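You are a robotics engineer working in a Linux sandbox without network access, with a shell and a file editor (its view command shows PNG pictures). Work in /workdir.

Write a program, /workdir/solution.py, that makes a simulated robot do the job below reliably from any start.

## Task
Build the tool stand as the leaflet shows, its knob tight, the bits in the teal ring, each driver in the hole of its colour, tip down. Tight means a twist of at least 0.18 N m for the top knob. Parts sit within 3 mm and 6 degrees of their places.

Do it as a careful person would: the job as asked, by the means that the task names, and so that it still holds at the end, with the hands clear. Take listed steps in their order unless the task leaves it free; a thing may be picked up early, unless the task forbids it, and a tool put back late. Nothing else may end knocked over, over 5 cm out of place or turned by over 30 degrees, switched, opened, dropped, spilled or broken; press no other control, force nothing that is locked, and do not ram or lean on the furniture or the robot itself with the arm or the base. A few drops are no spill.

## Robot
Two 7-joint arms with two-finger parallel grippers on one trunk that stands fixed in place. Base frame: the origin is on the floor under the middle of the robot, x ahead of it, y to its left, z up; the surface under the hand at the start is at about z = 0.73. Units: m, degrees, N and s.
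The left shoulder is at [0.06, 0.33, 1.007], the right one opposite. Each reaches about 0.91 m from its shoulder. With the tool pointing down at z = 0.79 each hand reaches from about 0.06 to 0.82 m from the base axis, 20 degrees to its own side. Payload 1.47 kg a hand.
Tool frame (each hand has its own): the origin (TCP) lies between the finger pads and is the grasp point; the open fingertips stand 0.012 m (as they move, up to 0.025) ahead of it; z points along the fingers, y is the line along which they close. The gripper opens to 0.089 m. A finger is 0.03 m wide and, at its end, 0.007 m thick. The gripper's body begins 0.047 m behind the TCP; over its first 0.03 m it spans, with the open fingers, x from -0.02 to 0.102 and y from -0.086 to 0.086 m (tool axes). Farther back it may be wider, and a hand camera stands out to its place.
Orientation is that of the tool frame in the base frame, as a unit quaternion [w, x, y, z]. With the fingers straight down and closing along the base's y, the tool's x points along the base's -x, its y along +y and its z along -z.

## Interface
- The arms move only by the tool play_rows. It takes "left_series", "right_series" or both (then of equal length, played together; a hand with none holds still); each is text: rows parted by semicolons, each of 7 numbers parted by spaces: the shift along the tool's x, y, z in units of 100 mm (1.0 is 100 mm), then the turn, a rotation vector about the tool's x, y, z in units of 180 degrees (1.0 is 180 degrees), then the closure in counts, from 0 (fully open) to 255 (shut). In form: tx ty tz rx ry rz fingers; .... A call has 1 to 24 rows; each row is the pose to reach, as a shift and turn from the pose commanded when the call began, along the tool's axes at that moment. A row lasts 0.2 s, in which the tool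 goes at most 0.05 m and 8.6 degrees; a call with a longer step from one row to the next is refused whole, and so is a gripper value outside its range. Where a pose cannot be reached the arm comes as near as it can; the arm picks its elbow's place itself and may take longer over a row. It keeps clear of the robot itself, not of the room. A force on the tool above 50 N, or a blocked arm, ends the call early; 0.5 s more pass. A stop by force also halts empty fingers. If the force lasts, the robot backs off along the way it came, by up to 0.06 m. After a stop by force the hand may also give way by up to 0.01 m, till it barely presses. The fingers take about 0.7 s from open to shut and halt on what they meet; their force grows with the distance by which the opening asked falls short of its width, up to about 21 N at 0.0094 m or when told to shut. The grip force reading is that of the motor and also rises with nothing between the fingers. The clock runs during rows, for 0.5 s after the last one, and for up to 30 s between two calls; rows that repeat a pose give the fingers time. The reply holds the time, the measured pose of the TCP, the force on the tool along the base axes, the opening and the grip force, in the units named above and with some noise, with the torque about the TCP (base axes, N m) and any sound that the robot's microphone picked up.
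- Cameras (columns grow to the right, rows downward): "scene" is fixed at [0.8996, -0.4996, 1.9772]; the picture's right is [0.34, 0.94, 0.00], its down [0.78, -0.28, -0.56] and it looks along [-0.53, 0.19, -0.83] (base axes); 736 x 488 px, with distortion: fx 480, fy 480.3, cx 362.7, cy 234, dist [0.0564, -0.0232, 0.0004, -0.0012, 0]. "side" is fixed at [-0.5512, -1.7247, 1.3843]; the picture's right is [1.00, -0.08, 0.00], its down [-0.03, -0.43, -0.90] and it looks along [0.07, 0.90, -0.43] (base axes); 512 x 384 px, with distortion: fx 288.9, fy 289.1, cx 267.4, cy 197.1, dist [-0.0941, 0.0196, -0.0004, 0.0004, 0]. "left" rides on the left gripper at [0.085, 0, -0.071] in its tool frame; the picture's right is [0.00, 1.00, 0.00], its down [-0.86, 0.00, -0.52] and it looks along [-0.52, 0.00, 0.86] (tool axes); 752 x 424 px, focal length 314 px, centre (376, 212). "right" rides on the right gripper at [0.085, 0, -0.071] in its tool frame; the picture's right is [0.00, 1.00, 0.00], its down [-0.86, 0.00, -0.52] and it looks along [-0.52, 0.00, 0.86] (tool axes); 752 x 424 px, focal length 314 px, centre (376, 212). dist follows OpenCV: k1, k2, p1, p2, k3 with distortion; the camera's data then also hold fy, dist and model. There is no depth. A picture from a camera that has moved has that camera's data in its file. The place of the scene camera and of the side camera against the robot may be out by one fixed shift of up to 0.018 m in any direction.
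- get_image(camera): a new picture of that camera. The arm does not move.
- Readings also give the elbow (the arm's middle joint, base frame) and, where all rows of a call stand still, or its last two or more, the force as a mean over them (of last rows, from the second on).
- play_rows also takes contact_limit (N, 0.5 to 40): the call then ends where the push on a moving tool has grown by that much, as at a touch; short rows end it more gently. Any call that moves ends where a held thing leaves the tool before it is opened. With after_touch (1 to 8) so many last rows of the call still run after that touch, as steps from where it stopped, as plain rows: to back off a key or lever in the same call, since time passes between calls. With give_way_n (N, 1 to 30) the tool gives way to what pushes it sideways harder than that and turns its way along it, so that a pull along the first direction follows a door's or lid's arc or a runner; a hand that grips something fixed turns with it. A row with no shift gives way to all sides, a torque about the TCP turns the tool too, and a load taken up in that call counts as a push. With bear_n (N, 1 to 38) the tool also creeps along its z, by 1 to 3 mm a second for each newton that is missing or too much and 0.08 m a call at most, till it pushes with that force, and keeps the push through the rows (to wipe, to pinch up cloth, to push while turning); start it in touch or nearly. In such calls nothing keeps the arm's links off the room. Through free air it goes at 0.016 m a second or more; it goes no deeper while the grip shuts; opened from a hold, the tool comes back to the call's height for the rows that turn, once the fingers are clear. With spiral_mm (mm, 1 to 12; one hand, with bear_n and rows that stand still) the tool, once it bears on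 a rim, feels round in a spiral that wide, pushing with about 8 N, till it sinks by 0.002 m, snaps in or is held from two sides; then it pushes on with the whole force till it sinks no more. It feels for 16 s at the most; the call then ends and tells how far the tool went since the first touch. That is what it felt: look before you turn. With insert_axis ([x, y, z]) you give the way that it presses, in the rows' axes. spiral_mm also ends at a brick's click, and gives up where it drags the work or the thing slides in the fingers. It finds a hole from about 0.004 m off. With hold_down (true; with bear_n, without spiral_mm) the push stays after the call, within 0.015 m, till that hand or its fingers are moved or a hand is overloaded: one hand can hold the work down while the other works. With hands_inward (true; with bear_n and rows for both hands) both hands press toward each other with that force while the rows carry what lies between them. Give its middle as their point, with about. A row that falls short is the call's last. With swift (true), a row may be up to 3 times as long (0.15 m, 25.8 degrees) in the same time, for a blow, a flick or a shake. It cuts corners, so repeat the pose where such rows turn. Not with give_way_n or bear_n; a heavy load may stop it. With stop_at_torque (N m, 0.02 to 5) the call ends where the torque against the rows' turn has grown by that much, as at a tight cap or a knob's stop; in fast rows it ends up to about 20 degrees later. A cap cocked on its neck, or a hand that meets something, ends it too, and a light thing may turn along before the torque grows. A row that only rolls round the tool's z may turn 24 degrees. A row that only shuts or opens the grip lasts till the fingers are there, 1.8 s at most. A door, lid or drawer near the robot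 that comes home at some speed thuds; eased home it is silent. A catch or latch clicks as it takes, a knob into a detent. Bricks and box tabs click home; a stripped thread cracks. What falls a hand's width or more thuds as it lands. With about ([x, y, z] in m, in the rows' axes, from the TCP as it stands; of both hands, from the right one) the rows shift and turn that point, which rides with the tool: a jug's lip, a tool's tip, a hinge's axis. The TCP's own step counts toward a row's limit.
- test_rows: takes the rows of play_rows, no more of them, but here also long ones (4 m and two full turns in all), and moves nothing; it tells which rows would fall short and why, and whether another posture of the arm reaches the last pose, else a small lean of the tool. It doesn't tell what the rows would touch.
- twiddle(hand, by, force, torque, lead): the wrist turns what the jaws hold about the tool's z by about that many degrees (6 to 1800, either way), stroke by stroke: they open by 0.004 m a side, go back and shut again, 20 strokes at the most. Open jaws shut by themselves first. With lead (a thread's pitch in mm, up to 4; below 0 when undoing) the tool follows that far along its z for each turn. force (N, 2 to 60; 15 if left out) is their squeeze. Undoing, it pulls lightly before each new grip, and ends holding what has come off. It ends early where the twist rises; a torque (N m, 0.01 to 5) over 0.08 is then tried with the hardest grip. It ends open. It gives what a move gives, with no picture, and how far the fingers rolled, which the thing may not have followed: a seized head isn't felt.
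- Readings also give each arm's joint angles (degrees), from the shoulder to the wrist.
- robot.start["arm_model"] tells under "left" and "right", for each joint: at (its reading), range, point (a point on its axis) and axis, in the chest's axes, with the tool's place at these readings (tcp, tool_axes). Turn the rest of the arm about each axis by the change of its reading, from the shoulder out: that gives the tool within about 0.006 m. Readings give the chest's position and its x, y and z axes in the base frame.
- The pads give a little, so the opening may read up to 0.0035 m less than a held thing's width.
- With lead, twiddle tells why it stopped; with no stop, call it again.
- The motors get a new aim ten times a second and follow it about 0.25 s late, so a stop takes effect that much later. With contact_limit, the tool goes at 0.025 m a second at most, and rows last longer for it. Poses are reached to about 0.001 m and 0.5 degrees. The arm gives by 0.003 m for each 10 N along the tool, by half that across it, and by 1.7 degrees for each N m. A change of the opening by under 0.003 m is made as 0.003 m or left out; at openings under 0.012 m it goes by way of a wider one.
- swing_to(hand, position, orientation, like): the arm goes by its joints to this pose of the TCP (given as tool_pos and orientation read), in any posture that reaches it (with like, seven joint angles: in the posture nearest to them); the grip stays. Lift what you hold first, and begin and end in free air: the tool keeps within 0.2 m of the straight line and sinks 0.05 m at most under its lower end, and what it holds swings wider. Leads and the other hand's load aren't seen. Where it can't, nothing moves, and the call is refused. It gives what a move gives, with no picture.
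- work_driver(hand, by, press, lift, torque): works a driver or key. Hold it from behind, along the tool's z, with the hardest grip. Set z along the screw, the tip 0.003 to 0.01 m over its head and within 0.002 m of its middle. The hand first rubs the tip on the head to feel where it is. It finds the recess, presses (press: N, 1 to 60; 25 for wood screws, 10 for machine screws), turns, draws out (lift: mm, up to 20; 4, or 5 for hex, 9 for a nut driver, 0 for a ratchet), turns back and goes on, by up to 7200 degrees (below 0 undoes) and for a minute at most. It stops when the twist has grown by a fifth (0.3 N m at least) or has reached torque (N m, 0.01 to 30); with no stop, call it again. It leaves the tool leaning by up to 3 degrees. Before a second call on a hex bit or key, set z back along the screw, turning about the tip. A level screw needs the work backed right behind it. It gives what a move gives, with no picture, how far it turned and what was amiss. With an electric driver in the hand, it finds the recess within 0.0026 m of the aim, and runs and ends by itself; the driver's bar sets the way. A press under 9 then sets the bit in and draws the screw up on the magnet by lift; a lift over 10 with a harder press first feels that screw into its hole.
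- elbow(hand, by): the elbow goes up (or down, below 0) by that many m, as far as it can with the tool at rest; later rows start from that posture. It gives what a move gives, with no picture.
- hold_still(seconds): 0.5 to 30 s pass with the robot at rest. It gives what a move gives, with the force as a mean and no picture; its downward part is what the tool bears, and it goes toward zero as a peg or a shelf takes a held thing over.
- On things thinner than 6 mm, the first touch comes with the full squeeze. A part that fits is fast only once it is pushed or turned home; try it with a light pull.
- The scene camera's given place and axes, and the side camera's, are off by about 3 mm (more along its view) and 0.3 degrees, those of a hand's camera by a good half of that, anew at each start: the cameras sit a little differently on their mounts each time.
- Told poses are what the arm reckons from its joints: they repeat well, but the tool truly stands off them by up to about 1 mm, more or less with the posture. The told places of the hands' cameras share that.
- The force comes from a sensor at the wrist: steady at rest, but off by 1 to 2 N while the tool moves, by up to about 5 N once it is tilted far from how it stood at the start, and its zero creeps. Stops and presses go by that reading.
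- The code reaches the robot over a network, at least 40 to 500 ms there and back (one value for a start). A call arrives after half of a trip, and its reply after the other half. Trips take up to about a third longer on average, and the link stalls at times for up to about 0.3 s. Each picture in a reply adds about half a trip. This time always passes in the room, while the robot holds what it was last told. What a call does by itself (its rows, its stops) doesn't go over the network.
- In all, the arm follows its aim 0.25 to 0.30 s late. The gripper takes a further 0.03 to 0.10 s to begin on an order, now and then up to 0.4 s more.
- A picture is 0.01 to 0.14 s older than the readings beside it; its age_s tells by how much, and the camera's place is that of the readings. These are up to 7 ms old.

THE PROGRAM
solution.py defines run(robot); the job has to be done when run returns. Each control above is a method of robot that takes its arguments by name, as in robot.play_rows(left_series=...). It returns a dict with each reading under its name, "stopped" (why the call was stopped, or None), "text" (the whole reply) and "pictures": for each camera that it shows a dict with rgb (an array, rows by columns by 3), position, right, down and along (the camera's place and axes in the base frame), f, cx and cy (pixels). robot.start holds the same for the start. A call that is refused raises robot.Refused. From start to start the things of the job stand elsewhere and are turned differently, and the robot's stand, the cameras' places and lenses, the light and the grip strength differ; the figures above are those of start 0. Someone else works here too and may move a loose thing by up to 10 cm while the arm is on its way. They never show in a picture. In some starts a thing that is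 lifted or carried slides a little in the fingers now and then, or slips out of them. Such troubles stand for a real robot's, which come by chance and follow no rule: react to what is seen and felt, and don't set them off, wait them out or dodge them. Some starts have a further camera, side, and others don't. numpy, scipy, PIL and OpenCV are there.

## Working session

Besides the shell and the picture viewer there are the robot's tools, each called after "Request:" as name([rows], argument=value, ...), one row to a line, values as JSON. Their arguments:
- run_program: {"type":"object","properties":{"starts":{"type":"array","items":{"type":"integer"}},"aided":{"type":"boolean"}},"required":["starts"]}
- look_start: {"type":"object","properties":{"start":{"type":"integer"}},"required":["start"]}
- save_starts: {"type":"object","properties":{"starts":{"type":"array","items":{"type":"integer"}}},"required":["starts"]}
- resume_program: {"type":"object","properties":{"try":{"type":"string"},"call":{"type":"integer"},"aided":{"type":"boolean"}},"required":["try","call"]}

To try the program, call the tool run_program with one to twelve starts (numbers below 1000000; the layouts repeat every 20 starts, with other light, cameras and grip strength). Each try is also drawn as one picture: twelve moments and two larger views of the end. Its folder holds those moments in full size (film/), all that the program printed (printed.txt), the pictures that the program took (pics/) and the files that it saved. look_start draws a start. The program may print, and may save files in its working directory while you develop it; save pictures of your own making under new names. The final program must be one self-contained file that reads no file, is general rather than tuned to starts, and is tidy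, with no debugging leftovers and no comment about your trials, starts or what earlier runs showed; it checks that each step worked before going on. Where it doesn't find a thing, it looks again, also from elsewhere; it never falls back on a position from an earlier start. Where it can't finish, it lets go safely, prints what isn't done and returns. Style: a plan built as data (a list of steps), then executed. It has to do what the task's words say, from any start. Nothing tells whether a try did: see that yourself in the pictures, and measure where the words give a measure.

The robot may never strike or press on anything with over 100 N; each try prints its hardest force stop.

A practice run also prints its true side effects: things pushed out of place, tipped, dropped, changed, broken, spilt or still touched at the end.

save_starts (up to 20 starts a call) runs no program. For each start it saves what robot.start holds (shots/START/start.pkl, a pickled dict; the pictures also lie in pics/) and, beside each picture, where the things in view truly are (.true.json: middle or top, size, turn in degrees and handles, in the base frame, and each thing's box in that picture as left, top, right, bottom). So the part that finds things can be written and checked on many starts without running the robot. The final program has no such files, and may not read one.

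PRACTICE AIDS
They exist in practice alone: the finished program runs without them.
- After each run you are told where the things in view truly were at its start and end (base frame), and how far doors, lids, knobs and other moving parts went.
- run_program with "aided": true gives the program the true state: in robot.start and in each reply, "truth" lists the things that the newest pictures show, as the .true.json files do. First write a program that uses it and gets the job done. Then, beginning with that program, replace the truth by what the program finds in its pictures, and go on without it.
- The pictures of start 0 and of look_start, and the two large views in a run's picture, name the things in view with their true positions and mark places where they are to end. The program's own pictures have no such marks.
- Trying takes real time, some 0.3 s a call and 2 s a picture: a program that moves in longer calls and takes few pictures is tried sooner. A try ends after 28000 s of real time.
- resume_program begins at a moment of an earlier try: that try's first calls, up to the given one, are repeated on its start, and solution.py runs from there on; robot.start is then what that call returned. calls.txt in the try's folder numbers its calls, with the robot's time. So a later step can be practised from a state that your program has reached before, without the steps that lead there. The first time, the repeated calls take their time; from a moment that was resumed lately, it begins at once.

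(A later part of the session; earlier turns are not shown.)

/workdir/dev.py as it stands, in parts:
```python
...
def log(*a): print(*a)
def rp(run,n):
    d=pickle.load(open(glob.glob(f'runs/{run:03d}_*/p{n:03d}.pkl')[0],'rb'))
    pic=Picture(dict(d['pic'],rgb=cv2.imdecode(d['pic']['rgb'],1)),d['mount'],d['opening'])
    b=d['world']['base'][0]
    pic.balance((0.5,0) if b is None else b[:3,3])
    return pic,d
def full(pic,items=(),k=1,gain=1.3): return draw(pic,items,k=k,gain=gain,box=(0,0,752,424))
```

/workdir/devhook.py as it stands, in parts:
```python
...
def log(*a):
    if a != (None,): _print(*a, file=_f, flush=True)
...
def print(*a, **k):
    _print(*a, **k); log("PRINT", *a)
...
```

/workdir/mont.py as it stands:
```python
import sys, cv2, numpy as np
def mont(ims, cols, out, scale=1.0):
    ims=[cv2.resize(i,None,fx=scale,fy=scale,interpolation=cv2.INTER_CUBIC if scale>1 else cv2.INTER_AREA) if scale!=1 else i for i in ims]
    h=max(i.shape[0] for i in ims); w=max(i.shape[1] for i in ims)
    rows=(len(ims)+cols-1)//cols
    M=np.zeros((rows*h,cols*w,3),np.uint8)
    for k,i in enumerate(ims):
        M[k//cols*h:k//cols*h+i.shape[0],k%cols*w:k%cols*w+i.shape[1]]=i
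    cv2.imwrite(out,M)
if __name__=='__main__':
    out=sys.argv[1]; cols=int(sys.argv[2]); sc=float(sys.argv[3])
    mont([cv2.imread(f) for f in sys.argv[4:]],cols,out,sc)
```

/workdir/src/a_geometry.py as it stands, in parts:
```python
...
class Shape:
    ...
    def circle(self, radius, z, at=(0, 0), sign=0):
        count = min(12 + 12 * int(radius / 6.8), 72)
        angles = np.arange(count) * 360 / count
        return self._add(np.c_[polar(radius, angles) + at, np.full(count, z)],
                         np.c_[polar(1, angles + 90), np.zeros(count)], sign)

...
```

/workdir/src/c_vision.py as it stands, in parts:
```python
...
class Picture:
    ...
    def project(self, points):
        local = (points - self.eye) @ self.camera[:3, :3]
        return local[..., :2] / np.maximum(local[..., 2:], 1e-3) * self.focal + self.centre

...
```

Request:
run_program(starts=[0,1,2,4], aided=true)

```text
start 0: the program ran to its end; ended at 397 s after 155 calls; force stops 0; side effects: none; picture: runs/012_start0/film.png
truly, at the start (base frame, m): well disc middle [0.466, 0.246, 0.744], turned -86.0 degrees; spacer tube middle [0.497, -0.026, 0.745], turned 8.0 degrees; colour disc middle [0.635, 0.202, 0.741], turned -88.0 degrees; bit ring middle [0.423, -0.256, 0.741], turned -2.0 degrees; precision driver middle [0.664, -0.177, 0.795], turned -90.0 degrees; precision driver middle [0.626, -0.213, 0.795], turned -90.0 degrees; precision driver middle [0.664, -0.249, 0.795], turned -90.0 degrees; precision driver middle [0.626, -0.141, 0.795], turned -90.0 degrees; precision driver middle [0.626, -0.249, 0.795], turned -90.0 degrees; precision driver middle [0.664, -0.213, 0.795], turned -90.0 degrees; precision driver middle [0.626, -0.177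, 0.795], turned -90.0 degrees; precision driver middle [0.664, -0.141, 0.795], turned -90.0 degrees; spare bit middle [0.548, -0.132, 0.748], turned -90.0 degrees; spare bit middle [0.548, -0.157, 0.748], turned -90.0 degrees; spare bit middle [0.548, -0.182, 0.748], turned -90.0 degrees; spare bit middle [0.548, -0.207, 0.748], turned -90.0 degrees
truly, at the end (base frame, m): well disc middle [0.589, 0.01, 0.762], turned -90.0 degrees; spacer tube middle [0.59, 0.009, 0.791], turned 78.0 degrees; colour disc middle [0.59, 0.01, 0.817], turned -90.0 degrees; bit ring middle [0.59, 0.01, 0.839], turned -91.0 degrees; precision driver middle [0.664, -0.177, 0.795], turned -90.0 degrees; precision driver middle [0.626, -0.213, 0.795], turned -90.0 degrees; precision driver middle [0.664, -0.249, 0.795], turned -90.0 degrees; precision driver middle [0.626, -0.141, 0.795], turned -90.0 degrees; precision driver middle [0.626, -0.249, 0.795], turned -90.0 degrees; precision driver middle [0.664, -0.213, 0.795], turned -90.0 degrees; precision driver middle [0.626, -0.177, 0.795], turned -90.0 degrees; precision driver middle [0.664, -0.141, 0.795], turned -90.0 degrees; spare bit middle [0.606, 0.037, 0.846], turned -140.0 degrees; spare bit middle [0.592, -0.057, 0.744], turned -144.0 degrees; spare bit middle [0.548, -0.182, 0.748], turned -90.0 degrees; spare bit middle [0.548, -0.207, 0.748], turned -90.0 degrees
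put bit 5 in the teal ring: the right arm stopped on its way: stopped in row 11 (right hand): the held thing left the tool; the commanded pose is now the measured one
put bit 5 in the teal ring: the fingers missed the bit 5
put bit 5 in the teal ring: the fingers missed the bit 5
put bit 5 in the teal ring: the fingers missed the bit 5
put bit 5 in the teal ring: the fingers met something on their way to the bit 5
not done: put bit 5 in the teal ring

start 1: the program ran to its end; ended at 732 s after 317 calls; force stops 0; side effects: none; picture: runs/012_start1/film.png
truly, at the start (base frame, m): well disc middle [0.349, 0.34, 0.744], turned -117.0 degrees; spacer tube middle [0.358, 0.012, 0.745], turned 55.0 degrees; colour disc middle [0.536, 0.297, 0.741], turned -100.0 degrees; bit ring middle [0.341, -0.132, 0.741], turned 103.0 degrees; precision driver middle [0.564, -0.077, 0.795], turned -90.0 degrees; precision driver middle [0.526, -0.113, 0.795], turned -90.0 degrees; precision driver middle [0.564, -0.149, 0.795], turned -90.0 degrees; precision driver middle [0.526, -0.041, 0.795], turned -90.0 degrees; precision driver middle [0.526, -0.149, 0.795], turned -90.0 degrees; precision driver middle [0.564, -0.113, 0.795], turned -90.0 degrees; precision driver middle [0.526, -0.077, 0.795], turned -90.0 degrees; precision driver middle [0.564, -0.041, 0.795], turned -90.0 degrees; spare bit middle [0.448, -0.032, 0.748], turned -90.0 degrees; spare bit middle [0.448, -0.057, 0.748], turned -90.0 degrees; spare bit middle [0.448, -0.082, 0.748], turned -90.0 degrees; spare bit middle [0.448, -0.107, 0.748], turned -90.0 degrees
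truly, at the end (base frame, m): well disc middle [0.488, 0.106, 0.762], turned -94.0 degrees; spacer tube middle [0.488, 0.107, 0.791], turned 123.0 degrees; colour disc middle [0.487, 0.106, 0.817], turned -93.0 degrees; bit ring middle [0.488, 0.107, 0.839], turned -91.0 degrees; precision driver middle [0.434, 0.108, 0.813], turned -108.0 degrees; precision driver middle [0.447, 0.071, 0.813], turned -73.0 degrees; precision driver middle [0.486, 0.053, 0.813], turned -81.0 degrees; precision driver middle [0.523, 0.068, 0.813], turned -103.0 degrees; precision driver middle [0.541, 0.103, 0.813], turned 51.0 degrees; precision driver middle [0.526, 0.142, 0.813], turned -124.0 degrees; precision driver middle [0.489, 0.159, 0.813], turned -122.0 degrees; precision driver middle [0.453, 0.146, 0.813], turned 7.0 degrees; spare bit middle [0.457, 0.108, 0.846], turned -1.0 degrees; top knob middle [0.487, 0.107, 0.861], turned -16.0 degrees; vibration motor middle [0.34, -0.36, 0.743], turned -90.0 degrees; glued phone middle [0.33, 0.515, 0.735], turned -88.0 degrees
put the matching driver in hole 5: the driver 7 slipped out of the fingers

start 2: the program ran to its end; ended at 483 s after 186 calls; force stops 0; side effects: none; picture: runs/012_start2/film.png
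truly, at the start (base frame, m): well disc middle [0.384, 0.147, 0.744], turned 127.0 degrees; spacer tube middle [0.444, -0.12, 0.745], turned -10.0 degrees; colour disc middle [0.59, 0.169, 0.741], turned -78.0 degrees; bit ring middle [0.403, -0.257, 0.741], turned -132.0 degrees; precision driver middle [0.614, -0.227, 0.795], turned -90.0 degrees; precision driver middle [0.576, -0.263, 0.795], turned -90.0 degrees; precision driver middle [0.614, -0.299, 0.795], turned -90.0 degrees; precision driver middle [0.576, -0.191, 0.795], turned -90.0 degrees; precision driver middle [0.576, -0.299, 0.795], turned -90.0 degrees; precision driver middle [0.614, -0.263, 0.795], turned -90.0 degrees; precision driver middle [0.576, -0.227, 0.795], turned -90.0 degrees; precision driver middle [0.614, -0.191, 0.795], turned -90.0 degrees; spare bit middle [0.498, -0.182, 0.748], turned -90.0 degrees; spare bit middle [0.498, -0.207, 0.748], turned -90.0 degrees; spare bit middle [0.498, -0.232, 0.748], turned -90.0 degrees; spare bit middle [0.498, -0.257, 0.748], turned -90.0 degrees
truly, at the end (base frame, m): well disc middle [0.538, -0.04, 0.762], turned -88.0 degrees; spacer tube middle [0.537, -0.039, 0.791], turned -80.0 degrees; colour disc middle [0.538, -0.04, 0.817], turned -88.0 degrees; bit ring middle [0.538, -0.04, 0.839], turned -88.0 degrees; precision driver middle [0.614, -0.227, 0.795], turned -90.0 degrees; precision driver middle [0.576, -0.263, 0.795], turned -90.0 degrees; precision driver middle [0.614, -0.299, 0.795], turned -90.0 degrees; precision driver middle [0.576, -0.191, 0.795], turned -90.0 degrees; precision driver middle [0.576, -0.299, 0.795], turned -90.0 degrees; precision driver middle [0.614, -0.263, 0.795], turned -90.0 degrees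; precision driver middle [0.576, -0.227, 0.795], turned -90.0 degrees; precision driver middle [0.614, -0.191, 0.795], turned -90.0 degrees; spare bit middle [0.553, -0.012, 0.846], turned 145.0 degrees; spare bit middle [0.57, -0.039, 0.846], turned 171.0 degrees; spare bit middle [0.523, -0.014, 0.846], turned -70.0 degrees; spare bit middle [0.493, -0.216, 0.744], turned 100.0 degrees
put bit 4 in the teal ring: the fingers met something on their way to the bit 4
put bit 3 in the teal ring: the right arm stopped on its way: stopped in row 8 (right hand): the held thing left the tool; the commanded pose is now the measured one
put bit 3 in the teal ring: the fingers missed the bit 3
put bit 3 in the teal ring: the fingers missed the bit 3
put bit 3 in the teal ring: the fingers missed the bit 3
put bit 3 in the teal ring: the fingers missed the bit 3
not done: put bit 3 in the teal ring

start 4: the program ran to its end; ended at 434 s after 164 calls; force stops 0; side effects: none; picture: runs/012_start4/film.png
truly, at the start (base frame, m): well disc middle [0.364, 0.019, 0.744], turned 27.0 degrees; spacer tube middle [0.572, 0.093, 0.745], turned 133.0 degrees; colour disc middle [0.5, 0.207, 0.741], turned -94.0 degrees; bit ring middle [0.372, -0.145, 0.741], turned -68.0 degrees; precision driver middle [0.614, -0.227, 0.795], turned -90.0 degrees; precision driver middle [0.576, -0.263, 0.795], turned -90.0 degrees; precision driver middle [0.614, -0.299, 0.795], turned -90.0 degrees; precision driver middle [0.576, -0.191, 0.795], turned -90.0 degrees; precision driver middle [0.576, -0.299, 0.795], turned -90.0 degrees; precision driver middle [0.614, -0.263, 0.795], turned -90.0 degrees; precision driver middle [0.576, -0.227, 0.795], turned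 -90.0 degrees; precision driver middle [0.614, -0.191, 0.795], turned -90.0 degrees; spare bit middle [0.498, -0.182, 0.748], turned -90.0 degrees; spare bit middle [0.498, -0.207, 0.748], turned -90.0 degrees; spare bit middle [0.498, -0.232, 0.748], turned -90.0 degrees; spare bit middle [0.498, -0.257, 0.748], turned -90.0 degrees
truly, at the end (base frame, m): well disc middle [0.54, -0.04, 0.762], turned -90.0 degrees; colour disc middle [0.54, -0.04, 0.817], turned -90.0 degrees; bit ring middle [0.54, -0.04, 0.839], turned -90.0 degrees; precision driver middle [0.614, -0.227, 0.795], turned -90.0 degrees; precision driver middle [0.576, -0.263, 0.795], turned -90.0 degrees; precision driver middle [0.614, -0.299, 0.795], turned -90.0 degrees; precision driver middle [0.576, -0.191, 0.795], turned -90.0 degrees; precision driver middle [0.576, -0.299, 0.795], turned -90.0 degrees; precision driver middle [0.614, -0.263, 0.795], turned -90.0 degrees; precision driver middle [0.576, -0.227, 0.795], turned -90.0 degrees; precision driver middle [0.614, -0.191, 0.795], turned -90.0 degrees; spare bit middle [0.556, -0.013, 0.846], turned -129.0 degrees; spare bit middle [0.533, -0.127, 0.744], turned -137.0 degrees; spare bit middle [0.498, -0.232, 0.748], turned -90.0 degrees; spare bit middle [0.498, -0.257, 0.748], turned -90.0 degrees; spare bit middle [0.498, -0.282, 0.748], turned -90.0 degrees
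put bit 5 in the teal ring: the right arm stopped on its way: stopped in row 11 (right hand): the held thing left the tool; the commanded pose is now the measured one
put bit 5 in the teal ring: the fingers missed the bit 5
put bit 5 in the teal ring: the fingers missed the bit 5
put bit 5 in the teal ring: the fingers missed the bit 5
put bit 5 in the teal ring: the fingers missed the bit 5
not done: put bit 5 in the teal ring
```

```bash
cd /workdir; cat > lg.sh <<'E'
#!/bin/bash
# lg.sh RUN START from to : compact log
awk -v a="$2" -v b="$3" '$0~a{p=1} p{print} p&&b!=""&&$0~b{exit}' runs/$1/log.txt | sed 's/np.float64//g; s/ F\[/ F[/; s/stopped in //; s/(right hand)//; s/(left hand)//' | cut -c1-${W:-150}
E
chmod +x lg.sh; ./lg.sh 012_start0 "put bit 6" "fingers missed"; grep -h real runs/012_*/log.txt
```

```text
== put bit 6 in the teal ring
   state s104
option 5.2 right (0, -9) 290 240
   #107 t335 play24 r [0.5473, -0.1168, 0.8043] o0.0125 F[0.1, -0.6, 0.2] J[7, 26, 18, 113, -11, 43, -71] 
   #108 t336 play2 r [0.5467, -0.1221, 0.7967] o0.0125 F[0.0, 0.1, 0.4] J[5, 26, 19, 114, -12, 42, -78] 
   #109 pic right 
refit rack [-1.02 -1.56 -0.39 -0.02  0.    0.13] 0.9 194
   #110 t338 play8 r [0.5457, -0.1239, 0.7673] o0.0125 F[-0.4, -0.3, 2.3] J[5, 30, 18, 115, -14, 38, -78] 
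   #111 t340 play2 r [0.5456, -0.1237, 0.7668] o0.0045 F[-0.4, 0.3, 2.1] J[5, 30, 18, 115, -14, 38, -78] 
gripped 0.0045 [-0.4  0.3  2.1]
   #112 t341 play3 r [0.5452, -0.124, 0.7867] o0.0045 F[-0.1, -0.1, 0.2] J[5, 27, 19, 115, -12, 40, -79] 
   #113 pic right TRUE-held(tool) [ 1.   0.7 -0.7] tilt 1 mine 1 dyaw 70
hold bit 6 [ 0.61  0.09  0.13 -0.08  0.03  0.  ] 0.85 13
   #114 t344 play11 r [0.6106, 0.0452, 0.8837] o0.0045 F[0.0, 0.1, 0.4] J[27, 45, 12, 66, -10, 70, -21] 
   #115 pic right TRUE-held(tool) [ 0.7  0.2 -0.7] tilt 0 mine 0 dyaw 70
hold bit 6 [ 0.2   0.05  0.09 -0.04 -0.07 -0.  ] 0.85 13
refit teal ring [ 0.01 -0.03  0.08  0.   -0.   -0.88] 0.74 103
   #116 t348 play16 r [0.61, 0.0444, 0.8645] o0.0038 F[-1.1, -0.9, 3.4] J[26, 45, 12, 69, -9, 66, -20] 
lower False [-0.26 -0.39 -1.35] [-1.1 -0.9  3.4] [-0.08  0.06  0.  ]
   #117 t350 play2 r [0.6105, 0.0444, 0.864] o0.0128 F[0.4, -0.3, 2.9] J[26, 45, 12, 69, -9, 66, -20] 
   #118 t352 play5 r [0.6098, 0.0446, 0.9035] o0.0128 F[-0.1, 0.1, 0.4] J[27, 44, 12, 65, -9, 72, -21] 
   #119 pic right 
refit bit 6 [-0.16  0.   -0.    0.35  0.58 -0.  ] 0.81 28
== put bit 5 in the teal ring
   state s118
option 5.4 right (0, -9) 290 190
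   #121 t355 play11 r [0.5455, -0.1492, 0.7971] o0.0128 F[-0.1, 0.0, 0.4] J[2, 24, 19, 117, -12, 41, -82] 
   #122 pic right 
refit rack [-0.08 -0.15  0.19 -0.02 -0.    0.01] 0.89 238
   #123 t358 play8 r [0.5457, -0.149, 0.7672] o0.0128 F[-0.2, 0.1, 2.6] J[3, 28, 18, 117, -14, 37, -80] 
   #124 t359 play2 r [0.5452, -0.1489, 0.7668] o0.0045 F[-0.7, 0.5, 2.3] J[3, 28, 18, 117, -14, 37, -80] 
gripped 0.0045 [-0.7  0.5  2.3]
   #125 t360 play3 r [0.5449, -0.1488, 0.7863] o0.0045 F[-0.1, 0.0, 0.2] J[2, 26, 19, 117, -13, 39, -81] 
   #126 pic right TRUE-held(tool) [0.7 0.8 0. ] tilt 0 mine 0 dyaw 70
hold bit 5 [ 0.81  0.11  0.18 -0.09  0.03  0.  ] 0.85 13
   #127 t363 play15 r [0.6091, -0.0289, 0.8946] o0.0 F[0.1, 0.0, 0.5] J[22, 34, 8, 82, -5, 64, -3] row 11 : the held thing left the tool heard: thud
PRINT put bit 5 in the teal ring: the right arm stopped on its way: row 11 : the held thing left the tool; the commanded pose is now the measured one
   #128 pic right 
   #129 t364 play2 r [0.6088, -0.0285, 0.9345] o0.0 F[-0.1, 0.1, 0.1] J[23, 33, 9, 77, -5, 70, -3] 
   #130 t366 play2 r [0.6089, -0.0284, 0.9347] o0.0496 F[0.0, 0.0, 0.3] J[23, 33, 9, 77, -5, 70, -3] 
   #131 pic right 
option 5.4 right (0, -9) 290 190
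   #133 t370 play13 r [0.5452, -0.1493, 0.796] o0.0128 F[0.2, 0.0, 0.4] J[3, 24, 18, 117, -11, 41, -82] 
   #134 pic right 
refit rack [ 0.11 -0.17 -0.12 -0.02 -0.   -0.01] 0.88 237
   #135 t372 play8 r [0.545, -0.1489, 0.7674] o0.0128 F[-0.2, 0.1, 0.3] J[4, 28, 17, 117, -13, 37, -80] 
   #136 t374 play2 r [0.5449, -0.149, 0.7672] o0.0 F[-0.3, 0.1, 0.4] J[4, 28, 17, 117, -13, 37, -80] 
gripped 0.0 [-0.3  0.1  0.4]
   #137 t375 play2 r [0.5449, -0.149, 0.7672] o0.0128 F[-0.1, 0.1, 0.4] J[4, 28, 17, 117, -13, 37, -80] 
PRINT put bit 5 in the teal ring: the fingers missed the bit 5
real 409 cpu 38
real 748 cpu 43
real 459 cpu 33
real 410 cpu 36
```

```bash
cd /workdir && grep -E "^(==|lower|spiral|base|TW|refit (teal|colour|well)|PRINT)" runs/012_start1/log.txt | cut -c1-130 | head -90
```

```text
== find the parts
base left [490.74 110.75 729.85] -1.25 0.75
base right [490.56 110.5  730.28] -0.15 0.77
== put the well disc on the post
refit well disc [-0.61  0.08  0.23  0.06  0.03 -0.07] 0.9 320
lower True [-0.71  0.3  82.46] [-1.7  0.7 -1. ] [ 0.03 -0.03 -0.01]
spiral [-0.62 -0.04 12.68] [-4.3  1.4  1.9] [0.08 0.06 0.06]
lower on [-0.52  0.06  1.08] [-5.2  1.7  2.1] [-0.06 -0.09  0.04]
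refit well disc [-0.58  0.04  1.34  0.04  0.01 -0.09] 0.8 279
== put the spacer tube on the post
lower True [ 0.08  0.43 -0.13] [ 0.  -0.1  1.4] [ 0.06 -0.02 -0.01]
== put the colour disc on the post
refit colour disc [-0.3  -0.19 -0.08 -0.02 -0.01 -0.06] 0.76 463
lower True [-0.33  0.04  0.22] [-1.4  0.2  0.4] [ 0.   -0.05  0.01]
refit colour disc [-0.26 -0.21  0.48  0.01 -0.02 -0.11] 0.72 436
== read the colours of the holes
== put the teal ring on the post
refit teal ring [ 0.83  0.5   0.13  0.01  0.   -0.07] 0.86 291
lower True [-0.51  0.07  0.75] [-1.2 -0.4  0.7] [ 0.04 -0.03  0.  ]
refit teal ring [-0.18 -0.07  0.98  0.01 -0.01 -0.06] 0.83 269
== screw the knob tight
refit teal ring [ 0.25 -0.22 -0.16  0.   -0.01  0.22] 0.77 208
lower True [0.95 0.16 5.72] [ 3.6 -1.8 -0.6] [ 0.08 -0.1   0.  ]
TW [-0.35 -0.14  2.92] [ 0.05 -0.04  0.  ]
TW [0.05 0.26 0.52] [ 0.07 -0.08  0.  ]
TW [ 0.25 -0.44 -0.98] [ 0.04 -0.1   0.  ]
== put bit 6 in the teal ring
refit teal ring [-0.39  0.16 -0.25 -0.01  0.    1.97] 0.73 208
lower True [ 0.14 -0.2  -0.59] [-0.3 -0.4  0.7] [ 0.05 -0.09  0.01]
== put bit 5 in the teal ring
refit teal ring [ 0.11  0.03 -0.49 -0.    0.    0.13] 0.68 199
lower True [ 0.57 -0.01  0.16] [ 0.  -0.2  0.8] [ 0.03 -0.04  0.  ]
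== put bit 4 in the teal ring
refit teal ring [-0.73 -0.03  0.41  0.01  0.01 -0.19] 0.69 190
lower True [ 0.07  0.28 -0.43] [-0.5 -0.3  1. ] [ 0.06 -0.07  0.  ]
== put bit 3 in the teal ring
refit teal ring [-0.04  0.04  0.13  0.   -0.01 -0.1 ] 0.76 93
lower True [-0.22  0.11 -0.5 ] [-0.2 -0.4  0.9] [ 0.05 -0.07  0.  ]
== put bit 2 in the teal ring
refit teal ring [ 0.85 -0.52  0.21  0.01  0.    0.29] 0.9 95
lower True [ 0.51  0.43 -0.84] [ 0.3 -0.3  0.6] [0.02 0.05 0.01]
== put bit 1 in the teal ring
refit teal ring [-0.09 -0.18  0.4  -0.02 -0.01  1.14] 0.58 174
lower True [-0.21 -0.37  3.96] [ 0.1 -0.4 -0.2] [0.03 0.08 0.01]
spiral [-5.31 -3.11 -1.8 ] [ 3.1 -3.4  7.8] [0.03 0.08 0.03]
== read the colours of the drivers
== put the matching driver in hole 2
refit colour disc [-0.92 -1.5  -1.33  0.01  0.01 -0.02] 0.31 280
lower True [-0.23 -0.71 -0.81] [ 1.2 -2.6  0.7] [-0.06 -0.19  0.  ]
== put the matching driver in hole 3
refit colour disc [-1.42 -1.68  0.95 -0.01  0.   -1.32] 0.83 315
lower True [ 0.29  0.07 -0.14] [-0.7 -0.5  0.9] [ 0.1  -0.09  0.  ]
== put the matching driver in hole 1
refit colour disc [-0.75 -0.38  0.78  0.01 -0.01 -0.08] 0.67 282
lower False [ 0.14 -0.22 -2.82] [-2.8 -1.   3.6] [ 0.15  0.05 -0.04]
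== put the matching driver in hole 4
refit colour disc [-0.09  0.26 -0.62 -0.   -0.01  0.05] 0.77 268
lower True [-0.42 -0.15 -1.81] [-1.1 -0.2  0.4] [ 0.06 -0.03  0.  ]
== put the matching driver in hole 8
refit colour disc [ 0.85 -1.02  0.27  0.01  0.    0.07] 0.84 211
lower False [ 0.24 -0.03 -1.15] [ 0.9 -1.7  3.6] [-0.1   0.1   0.02]
== put the matching driver in hole 5
PRINT put the matching driver in hole 5: the driver 7 slipped out of the fingers
refit colour disc [-0.31  0.77  0.18 -0.    0.01 -0.04] 0.77 253
lower True [ 0.47 -0.43 -1.14] [-0.3 -0.7  0.4] [ 0.08 -0.09 -0.01]
== put the matching driver in hole 7
refit colour disc [ 0.11 -0.51 -0.36 -0.    0.02  0.05] 0.8 266
lower False [ 0.4   0.46 -0.89] [-0.1 -0.7  3.6] [-0.05  0.13  0.01]
== put the matching driver in hole 6
refit colour disc [-0.21 -0.08  0.56 -0.01  0.01 -0.04] 0.81 228
lower True [ 0.52 -0.03 -0.81] [ 0.6 -0.6  0.6] [0.06 0.07 0.03]
```

```bash
cd /workdir && ./lg.sh 012_start1 "in hole 5" "lower" | head -24; ./lg.sh 012_start2 "put bit 4" "fingers missed" | grep -v "^refit\|^hold" | head -52; ./lg.sh 012_start4 "put bit 5" "PRINT" | grep -v "^refit\|^hold"
```

```text
== put the matching driver in hole 5
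   state s259
   #261 t641 play21 r [0.2986, -0.4198, 1.0399] o0.0205 F[0.3, -0.1, -0.3] J[-16, -45, -4, 142, -2, 83, -143] 
option 3.2 left (0, 0) 30 0
   #263 t646 play22 l [0.5653, -0.0775, 0.8934] o0.0201 F[-0.5, -0.4, 0.4] J[24, 41, 22, 73, -16, 68, -103] 
   #264 pic left 
refit rack [-0.32  0.92  0.11  0.   -0.02 -0.07] 0.92 240
   #265 t649 play10 l [0.5636, -0.0762, 0.8589] o0.0201 F[-0.4, -0.1, 0.1] J[24, 43, 22, 76, -16, 65, -102] 
   #266 t650 play2 l [0.5636, -0.0762, 0.8588] o0.0115 F[-0.5, -0.1, 0.2] J[24, 43, 22, 76, -16, 65, -102] 
gripped 0.0115 [-0.5 -0.1  0.2]
   #267 t652 play6 l [0.5632, -0.076, 0.9015] o0.0 F[-0.7, -0.4, 0.2] J[24, 41, 23, 72, -15, 70, -103] row 5 : the held thing left the tool
   #268 pic left TRUE-held(tool) [ 2.3 -1.8 42.2] tilt 2 mine 0 dyaw -16
PRINT put the matching driver in hole 5: the driver 7 slipped out of the fingers
   #269 pic left 
   #270 t653 play2 l [0.5627, -0.0763, 0.9415] o0.0 F[-0.7, -0.2, -0.1] J[24, 40, 23, 68, -15, 76, -104] 
   #271 t654 play2 l [0.5628, -0.0762, 0.9416] o0.0496 F[-0.7, -0.2, 0.1] J[24, 40, 23, 68, -15, 76, -104] 
   #272 pic left 
option 2.7 left (0, 0) 30 0
   #274 t656 play4 l [0.5646, -0.0757, 0.8907] o0.0195 F[-0.3, 0.0, 0.3] J[24, 41, 23, 74, -16, 68, -103] 
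   #275 pic left 
refit rack [-0.02  0.19 -0.07  0.   -0.01 -0.01] 0.92 244
   #276 t659 play9 l [0.5636, -0.0771, 0.8601] o0.0195 F[-0.2, -0.3, 0.3] J[24, 43, 23, 76, -16, 64, -102] 
   #277 t660 play2 l [0.5636, -0.0771, 0.8602] o0.0112 F[-0.2, -0.2, 0.5] J[24, 43, 23, 76, -16, 64, -102] 
gripped 0.0112 [-0.2 -0.2  0.5]
== put bit 4 in the teal ring
   state s128
option 3.9 right (0, -9) 290 310
   #131 t404 play15 r [0.4951, -0.2239, 0.7958] o0.0129 F[0.6, 0.4, 0.2] J[-1, 13, 14, 133, -5, 35, -92] 
   #132 pic right 
   #133 t407 play8 r [0.4945, -0.2243, 0.767] o0.0129 F[0.1, 0.0, 0.4] J[0, 17, 13, 133, -7, 30, -91] row 8 : CONTACT
PRINT put bit 4 in the teal ring: the fingers met something on their way to the bit 4
option 3.9 right (0, -9) 290 310
   #135 t409 play3 r [0.4952, -0.2241, 0.796] o0.0129 F[0.3, 0.1, 0.0] J[0, 13, 14, 133, -6, 34, -91] 
   #136 pic right 
   #137 t412 play8 r [0.495, -0.2244, 0.767] o0.0129 F[0.0, -0.1, 1.2] J[0, 17, 13, 133, -8, 30, -91] 
   #138 t413 play2 r [0.495, -0.2244, 0.767] o0.0039 F[0.4, 0.1, 0.3] J[0, 17, 13, 133, -8, 30, -91] 
gripped 0.0039 [0.4 0.1 0.3]
   #139 t414 play3 r [0.4947, -0.2243, 0.7866] o0.0039 F[0.5, 0.4, -0.1] J[-1, 14, 14, 133, -6, 33, -92] 
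   #140 pic right TRUE-held(tool) [ 1.2  0.3 -0.8] tilt 0 mine 0 dyaw 70
   #141 t418 play11 r [0.5182, -0.0057, 0.8847] o0.0039 F[0.4, 0.1, -0.1] J[14, 24, 24, 102, -11, 57, -87] 
   #142 pic right TRUE-held(tool) [ 0.5  1.  -0.6] tilt 0 mine 0 dyaw 70
   #143 t422 play17 r [0.5188, -0.0059, 0.8691] o0.0039 F[0.5, 0.0, 0.0] J[14, 25, 24, 103, -12, 54, -87] row 13 : CONTACT
lower True [ 0.02 -0.22  3.19] [0.5 0.  0. ] [-0.01  0.07  0.  ]
   #144 pic right TRUE-held(tool) [ 1.2  0.5 -0.2] tilt 0 mine 0 dyaw 70
   #145 t429 play2 r [0.5162, -0.0084, 0.8646] o0.0039 F[-0.9, 1.0, 0.7] J[14, 24, 24, 106, -12, 51, -85] row 2 : it sank and bears again, or is held 
spiral [-2.61 -2.75 -1.26] [-0.9  1.   0.7] [-0.01  0.12  0.  ]
   #146 t431 play2 r [0.5171, -0.0082, 0.8646] o0.0129 F[0.6, 0.0, 0.0] J[14, 24, 24, 106, -12, 51, -85] 
   #147 t432 play5 r [0.5169, -0.0075, 0.9071] o0.0129 F[0.2, 0.2, 0.1] J[13, 20, 25, 103, -10, 57, -86] 
   #148 pic right 
== put bit 3 in the teal ring
   state s147
option 5.6 right (0, -9) 290 130
   #150 t436 play11 r [0.4948, -0.2502, 0.796] o0.0129 F[0.1, 0.1, 0.1] J[-4, 12, 14, 134, -5, 34, -96] 
   #151 pic right 
   #152 t439 play8 r [0.4956, -0.2493, 0.7672] o0.0129 F[0.3, 0.4, 0.7] J[-3, 16, 13, 135, -8, 30, -93] 
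   #153 t440 play2 r [0.4955, -0.2493, 0.7672] o0.0039 F[0.5, 0.4, 0.4] J[-3, 16, 13, 135, -8, 30, -93] 
gripped 0.0039 [0.5 0.4 0.4]
   #154 t442 play3 r [0.495, -0.2491, 0.7868] o0.0039 F[0.5, 0.0, -0.1] J[-4, 13, 14, 135, -7, 32, -94] 
   #155 pic right TRUE-held(tool) [ 0.6 -0.4 -0.7] tilt 0 mine 0 dyaw 70
   #156 t444 play23 r [0.5152, -0.1984, 0.8377] o0.0 F[0.1, 0.5, 0.1] J[6, 12, 11, 126, -4, 43, -44] row 8 : the held thing left the tool
PRINT put bit 3 in the teal ring: the right arm stopped on its way: row 8 : the held thing left the tool; the commanded pose is now the measured one
   #157 pic right 
   #158 t445 play2 r [0.5152, -0.1985, 0.8768] o0.0 F[0.2, 0.0, -0.2] J[5, 7, 11, 124, -2, 49, -45] 
   #159 t447 play2 r [0.515, -0.1983, 0.8779] o0.0496 F[0.4, 0.3, 0.1] J[5, 7, 11, 124, -2, 49, -45] 
   #160 pic right 
option 5.6 right (0, -9) 290 130
   #162 t450 play9 r [0.495, -0.2486, 0.7955] o0.0129 F[0.4, 0.2, 0.0] J[-1, 12, 12, 134, -4, 34, -96] 
   #163 pic right 
   #164 t453 play8 r [0.4953, -0.2484, 0.7672] o0.0129 F[0.5, 0.3, -0.1] J[-1, 16, 11, 134, -6, 30, -94] 
   #165 t454 play2 r [0.4952, -0.2485, 0.767] o0.0 F[0.3, 0.2, 0.0] J[-1, 16, 11, 135, -6, 30, -95] 
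gripped 0.0 [0.3 0.2 0. ]
   #166 t456 play2 r [0.4952, -0.2485, 0.7671] o0.0129 F[0.4, 0.0, 0.0] J[-1, 16, 11, 135, -6, 30, -95] 
PRINT put bit 3 in the teal ring: the fingers missed the bit 3
== put bit 5 in the teal ring
   state s125
option 5.1 right (0, -9) 290 190
   #128 t388 play10 r [0.495, -0.1995, 0.7964] o0.0129 F[0.2, -0.1, 0.0] J[2, 14, 15, 132, -6, 35, -89] 
   #129 pic right 
   #130 t391 play8 r [0.4968, -0.1995, 0.768] o0.0129 F[0.1, 0.3, 0.6] J[2, 18, 14, 132, -8, 31, -87] 
   #131 t392 play2 r [0.4965, -0.1995, 0.7679] o0.0043 F[-0.7, -0.2, 0.0] J[2, 18, 14, 132, -8, 31, -87] 
gripped 0.0043 [-0.7 -0.2  0. ]
   #132 t393 play3 r [0.4965, -0.1991, 0.7878] o0.0043 F[0.0, 0.1, 0.1] J[2, 15, 15, 132, -7, 34, -88] 
   #133 pic right TRUE-held(tool) [ 1.2 -0.7  0.2] tilt 0 mine 0 dyaw 70
   #134 t396 play15 r [0.5555, -0.0881, 0.8846] o0.0 F[0.2, -0.1, 0.0] J[18, 20, 9, 104, -4, 56, -11] row 11 : the held thing left the tool
PRINT put bit 5 in the teal ring: the right arm stopped on its way: row 11 : the held thing left the tool; the commanded pose is now the measured one
```

```bash
cd /workdir && for s in 0 1 2 4; do echo start $s; grep -E "^==|TRUE-held" runs/012_start$s/log.txt | sed 's/== put the matching //; s/== put //; s/ in the teal ring//; s/ on the post//; s/.*TRUE-held(tool)//' | awk '/^ /{printf "%s |",$0;next}{printf "\n%s:",$0}' | grep '|' | sed 's/  */ /g'; done
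```

```text
start 0
the well disc: [ 0.9 -0.1 0.5] tilt 0 mine 0 dyaw 0 | [0.3 1.2 0.8] tilt 0 mine 0 dyaw 0 |
the spacer tube: [0. 0.5 0.3] tilt 0 mine 0 dyaw 88 | [-0.1 0.4 -1.3] tilt 1 mine 0 dyaw 89 |
the colour disc: [-0.3 0.6 0.1] tilt 0 mine 0 dyaw 0 | [-0.1 0. 0.2] tilt 0 mine 0 dyaw 0 |
the teal ring: [-0.4 0.2 -0.2] tilt 0 mine 0 dyaw 0 | [-0.1 0.8 0.3] tilt 0 mine 0 dyaw 0 | [1.1 0.2 0.8] tilt 0 mine 0 dyaw 0 |
bit 6: [ 1. 0.7 -0.7] tilt 1 mine 1 dyaw 70 | [ 0.7 0.2 -0.7] tilt 0 mine 0 dyaw 70 |
bit 5: [0.7 0.8 0. ] tilt 0 mine 0 dyaw 70 |
start 1
the well disc: [1. 0. 0.2] tilt 0 mine 0 dyaw -0 | [ 1.1 -0.3 0. ] tilt 0 mine 0 dyaw 0 | [ 0.7 0.4 -0.6] tilt 0 mine 1 dyaw -0 |
the spacer tube: [ 0.3 -0.7 -0.1] tilt 0 mine 0 dyaw 145 | [ 0.8 -0. -0.7] tilt 1 mine 0 dyaw 146 |
the colour disc: [ 0.7 -0.5 -0.4] tilt 0 mine 0 dyaw -0 | [0.6 0.1 0. ] tilt 0 mine 0 dyaw 0 |
the teal ring: [ 0.3 -0.1 0.6] tilt 0 mine 0 dyaw 1 | [0.6 0.2 0.1] tilt 0 mine 0 dyaw 0 |
bit 6: [ 1. 0.4 -0.5] tilt 0 mine 0 dyaw -70 | [ 1. 0.1 -0.2] tilt 0 mine 0 dyaw -70 |
bit 5: [ 1.1 0.6 -0.2] tilt 0 mine 0 dyaw -70 | [ 0.5 -0.2 0.2] tilt 0 mine 0 dyaw -70 |
bit 4: [ 0.7 -0.2 -0.7] tilt 0 mine 0 dyaw -80 | [ 0.4 0.2 -0.2] tilt 0 mine 0 dyaw -80 |
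bit 3: [ 0.4 -1.1 -0.4] tilt 0 mine 0 dyaw 20 | [0.2 0.7 0. ] tilt 0 mine 0 dyaw 20 |
bit 2: [ 0.2 -0.7 -1.1] tilt 0 mine 0 dyaw 70 | [ 0.3 0.3 -0.3] tilt 1 mine 0 dyaw 70 |
bit 1: [ 0.9 -0.5 -0.3] tilt 1 mine 0 dyaw 77 | [ 9.3 28.8 17.9] tilt 0 mine 0 dyaw -120 | [10.2 28.3 4.5] tilt 0 mine 0 dyaw -121 |
driver in hole 2: [ 0.6 -0.4 -0.3] tilt 0 mine 0 dyaw -60 | [ 1.9 0. -0.7] tilt 1 mine 0 dyaw -41 |
driver in hole 3: [ 1. 0.4 -0.4] tilt 0 mine 0 dyaw -59 | [ 0.3 -0.1 0.2] tilt 1 mine 0 dyaw -60 |
driver in hole 1: [ 1.2 -0.8 -0.5] tilt 1 mine 0 dyaw -30 | [ 1.6 -0. -2. ] tilt 2 mine 0 dyaw -6 |
driver in hole 4: [ 0.8 0. -1.6] tilt 1 mine 0 dyaw -60 | [ 2.6 0.7 -0.7] tilt 1 mine 0 dyaw -60 |
driver in hole 8: [ 0.7 -0.3 -1. ] tilt 1 mine 0 dyaw 30 | [ 1.3 0.1 -0.4] tilt 1 mine 0 dyaw 30 |
driver in hole 5: [ 2.3 -1.8 42.2] tilt 2 mine 0 dyaw -16 | [ 2.4 0. -0.8] tilt 2 mine 0 dyaw -16 | [ 3.7 -0.8 -0.1] tilt 3 mine 0 dyaw -16 |
driver in hole 7: [ 0.2 0.4 -0. ] tilt 1 mine 0 dyaw 30 | [ 1.1 0.1 -0.9] tilt 0 mine 0 dyaw 6 |
driver in hole 6: [ 1.2 -0.9 0. ] tilt 1 mine 0 dyaw 20 | [ 0.5 0.5 -0.6] tilt 1 mine 0 dyaw 20 |
start 2
the well disc: [ 0.9 -0.4 0.3] tilt 0 mine 0 dyaw 0 | [-0.4 -0.1 2.9] tilt 2 mine 0 dyaw -0 |
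the spacer tube: [-0.8 0.3 0.2] tilt 0 mine 0 dyaw 80 | [-0.2 -0.9 0.9] tilt 2 mine 0 dyaw 80 |
the colour disc: [ 1.1 -0.3 0.3] tilt 0 mine 0 dyaw 0 | [-0.2 -0.5 -0.4] tilt 0 mine 0 dyaw -0 |
the teal ring: [ 0.6 -0. 0.2] tilt 0 mine 0 dyaw 0 | [ 0.1 -0. -0. ] tilt 0 mine 0 dyaw 0 |
bit 6: [0.4 0.2 0.2] tilt 0 mine 0 dyaw 30 | [ 0. -0.5 -0.3] tilt 1 mine 0 dyaw 4 |
bit 5: [ 1.3 -0.7 -0.3] tilt 0 mine 0 dyaw 70 | [ 0. -0.2 -0.1] tilt 0 mine 0 dyaw 70 |
bit 4: [ 1.2 0.3 -0.8] tilt 0 mine 0 dyaw 70 | [ 0.5 1. -0.6] tilt 0 mine 0 dyaw 70 | [ 1.2 0.5 -0.2] tilt 0 mine 0 dyaw 70 |
bit 3: [ 0.6 -0.4 -0.7] tilt 0 mine 0 dyaw 70 |
start 4
the well disc: [1.7 0.6 0.4] tilt 1 mine 0 dyaw 0 | [-0.5 -0.9 -0.3] tilt 1 mine 0 dyaw 0 | [-0.9 -1.3 -0.7] tilt 1 mine 0 dyaw 0 |
the spacer tube: [-0.8 -1.1 -0.5] tilt 0 mine 0 dyaw -147 | [ 0. -1. -1.5] tilt 1 mine 0 dyaw -147 |
the colour disc: [-0.4 -0.2 0.1] tilt 0 mine 0 dyaw 0 | [-0.1 -0.9 -0.1] tilt 1 mine 0 dyaw 0 |
the teal ring: [ 1.4 -0.1 1.4] tilt 0 mine 0 dyaw 0 | [1. 0.7 1. ] tilt 0 mine 0 dyaw -0 |
bit 6: [ 1.1 -0.9 -0.2] tilt 1 mine 0 dyaw 71 | [ 0.5 -0.7 -0. ] tilt 1 mine 0 dyaw 72 |
bit 5: [ 1.2 -0.7 0.2] tilt 0 mine 0 dyaw 70 |
```

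```bash
cd /workdir && sed -i "s/def rp(run,n):/def rp(run,n,start='*'):/; s/runs\/{run:03d}_\*/runs\/{run:03d}_start{start}/" dev.py && cat > t1.py <<'E'
from dev import *
ims=[]
for s,n in ((0,128),(0,131),(2,157),(2,160),(4,135),(4,138)):
    pic,d=rp(12,n,s); im=full(pic)
    for t in d['truth']:
        if 'spare' in t['name'] and abs(t['centre'][2]-0.744)<.003 :
            print(s,n,t); u=pic.project(np.array(t['centre'])); cv2.circle(im,(int(751-u[0]),int(423-u[1])),22,(0,0,255),1)
    ims.append(im)
cv2.imwrite('v/a.png',np.vstack([np.hstack(ims[i:i+2]) for i in (0,2,4)]))
E
python3 t1.py; grep -h -B1 "^TW" runs/012_start*/log.txt | cut -c1-220
```

```text
0 128 {'name': 'spare bit', 'centre': [0.592, -0.057, 0.744], 'size': [0.004, 0.004, 0.028], 'yaw': -144.0, 'tilt': 0, 'foot_top_z': [0.73, 0.758]}
0 131 {'name': 'spare bit', 'centre': [0.592, -0.057, 0.744], 'size': [0.004, 0.004, 0.028], 'yaw': -144.0, 'tilt': 0, 'foot_top_z': [0.73, 0.758]}
2 157 {'name': 'spare bit', 'centre': [0.493, -0.216, 0.744], 'size': [0.004, 0.004, 0.028], 'yaw': 100.0, 'tilt': 90, 'foot_top_z': [0.741, 0.747]}
2 160 {'name': 'spare bit', 'centre': [0.493, -0.216, 0.744], 'size': [0.004, 0.004, 0.028], 'yaw': 100.0, 'tilt': 90, 'foot_top_z': [0.741, 0.747]}
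4 135 {'name': 'spare bit', 'centre': [0.533, -0.127, 0.744], 'size': [0.004, 0.004, 0.028], 'yaw': -137.0, 'tilt': 0, 'foot_top_z': [0.73, 0.758]}
4 138 {'name': 'spare bit', 'centre': [0.533, -0.127, 0.744], 'size': [0.004, 0.004, 0.028], 'yaw': -137.0, 'tilt': 0, 'foot_top_z': [0.73, 0.758]}
   #101 t258 twid1 r [0.5897, 0.0104, 0.8843] o0.0406 F[-0.2, 0.0, 0.3] J[48, 37, -21, 81, 14, 65, 156]  fingers rolled: 1210.0 strokes: 7
TW [1.02 0.26 2.3 ] [ 0.   -0.02  0.  ]
   #102 t326 twid1 r [0.5894, 0.0112, 0.881] o0.0403 F[0.0, 0.0, 0.4] J[40, 36, -10, 80, 6, 64, 111] the twist at the wrist rose to the torque asked for fingers rolled: 871.0 strokes: 7
TW [ 0.72  1.06 -1.  ] [0.   0.02 0.01]
--
   #96 t255 twid1 l [0.49, 0.11, 0.8851] o0.0403 F[-0.1, -0.4, 0.5] J[8, 9, 20, 121, -4, 51, -152]  fingers rolled: 900.0 strokes: 6
TW [-0.35 -0.14  2.92] [ 0.05 -0.04  0.  ]
   #97 t315 twid1 l [0.4904, 0.1104, 0.8827] o0.0397 F[-0.3, -0.5, 0.4] J[4, 9, 23, 121, -4, 50, -152]  fingers rolled: 900.0 strokes: 6
TW [0.05 0.26 0.52] [ 0.07 -0.08  0.  ]
   #98 t350 twid1 l [0.4906, 0.1097, 0.8812] o0.0397 F[-0.4, -0.3, 0.6] J[12, 9, 16, 122, -2, 50, -43] the twist at the wrist rose to the torque asked for fingers rolled: 284.0 strokes: 4
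TW [ 0.25 -0.44 -0.98] [ 0.04 -0.1   0.  ]
--
   #98 t281 twid1 r [0.5399, -0.0391, 0.8836] o0.0403 F[-0.2, 0.1, 0.4] J[43, 23, -13, 102, 6, 56, 158]  fingers rolled: 1210.0 strokes: 7
TW [1.12 0.13 1.78] [-0.02 -0.03  0.  ]
   #99 t349 twid1 r [0.5397, -0.0397, 0.8808] o0.0395 F[0.4, 0.5, 0.1] J[34, 22, -4, 102, 2, 56, 107] the twist at the wrist rose to the torque asked for fingers rolled: 856.0 strokes: 7
TW [ 0.92 -0.47 -1.02] [-0.07  0.06  0.  ]
--
   #108 t291 twid1 r [0.54, -0.0398, 0.8839] o0.0403 F[-0.1, -0.2, 0.0] J[44, 22, -14, 103, 6, 56, 158]  fingers rolled: 1210.0 strokes: 7
TW [ 0.01 -0.01  1.19] [ 0.03 -0.01  0.  ]
   #109 t359 twid1 r [0.54, -0.0397, 0.8812] o0.0403 F[0.2, -0.3, -0.1] J[34, 22, -3, 102, 0, 56, 106] the twist at the wrist rose to the torque asked for fingers rolled: 849.0 strokes: 7
TW [ 0.01  0.09 -1.51] [0.05 0.02 0.  ]
```

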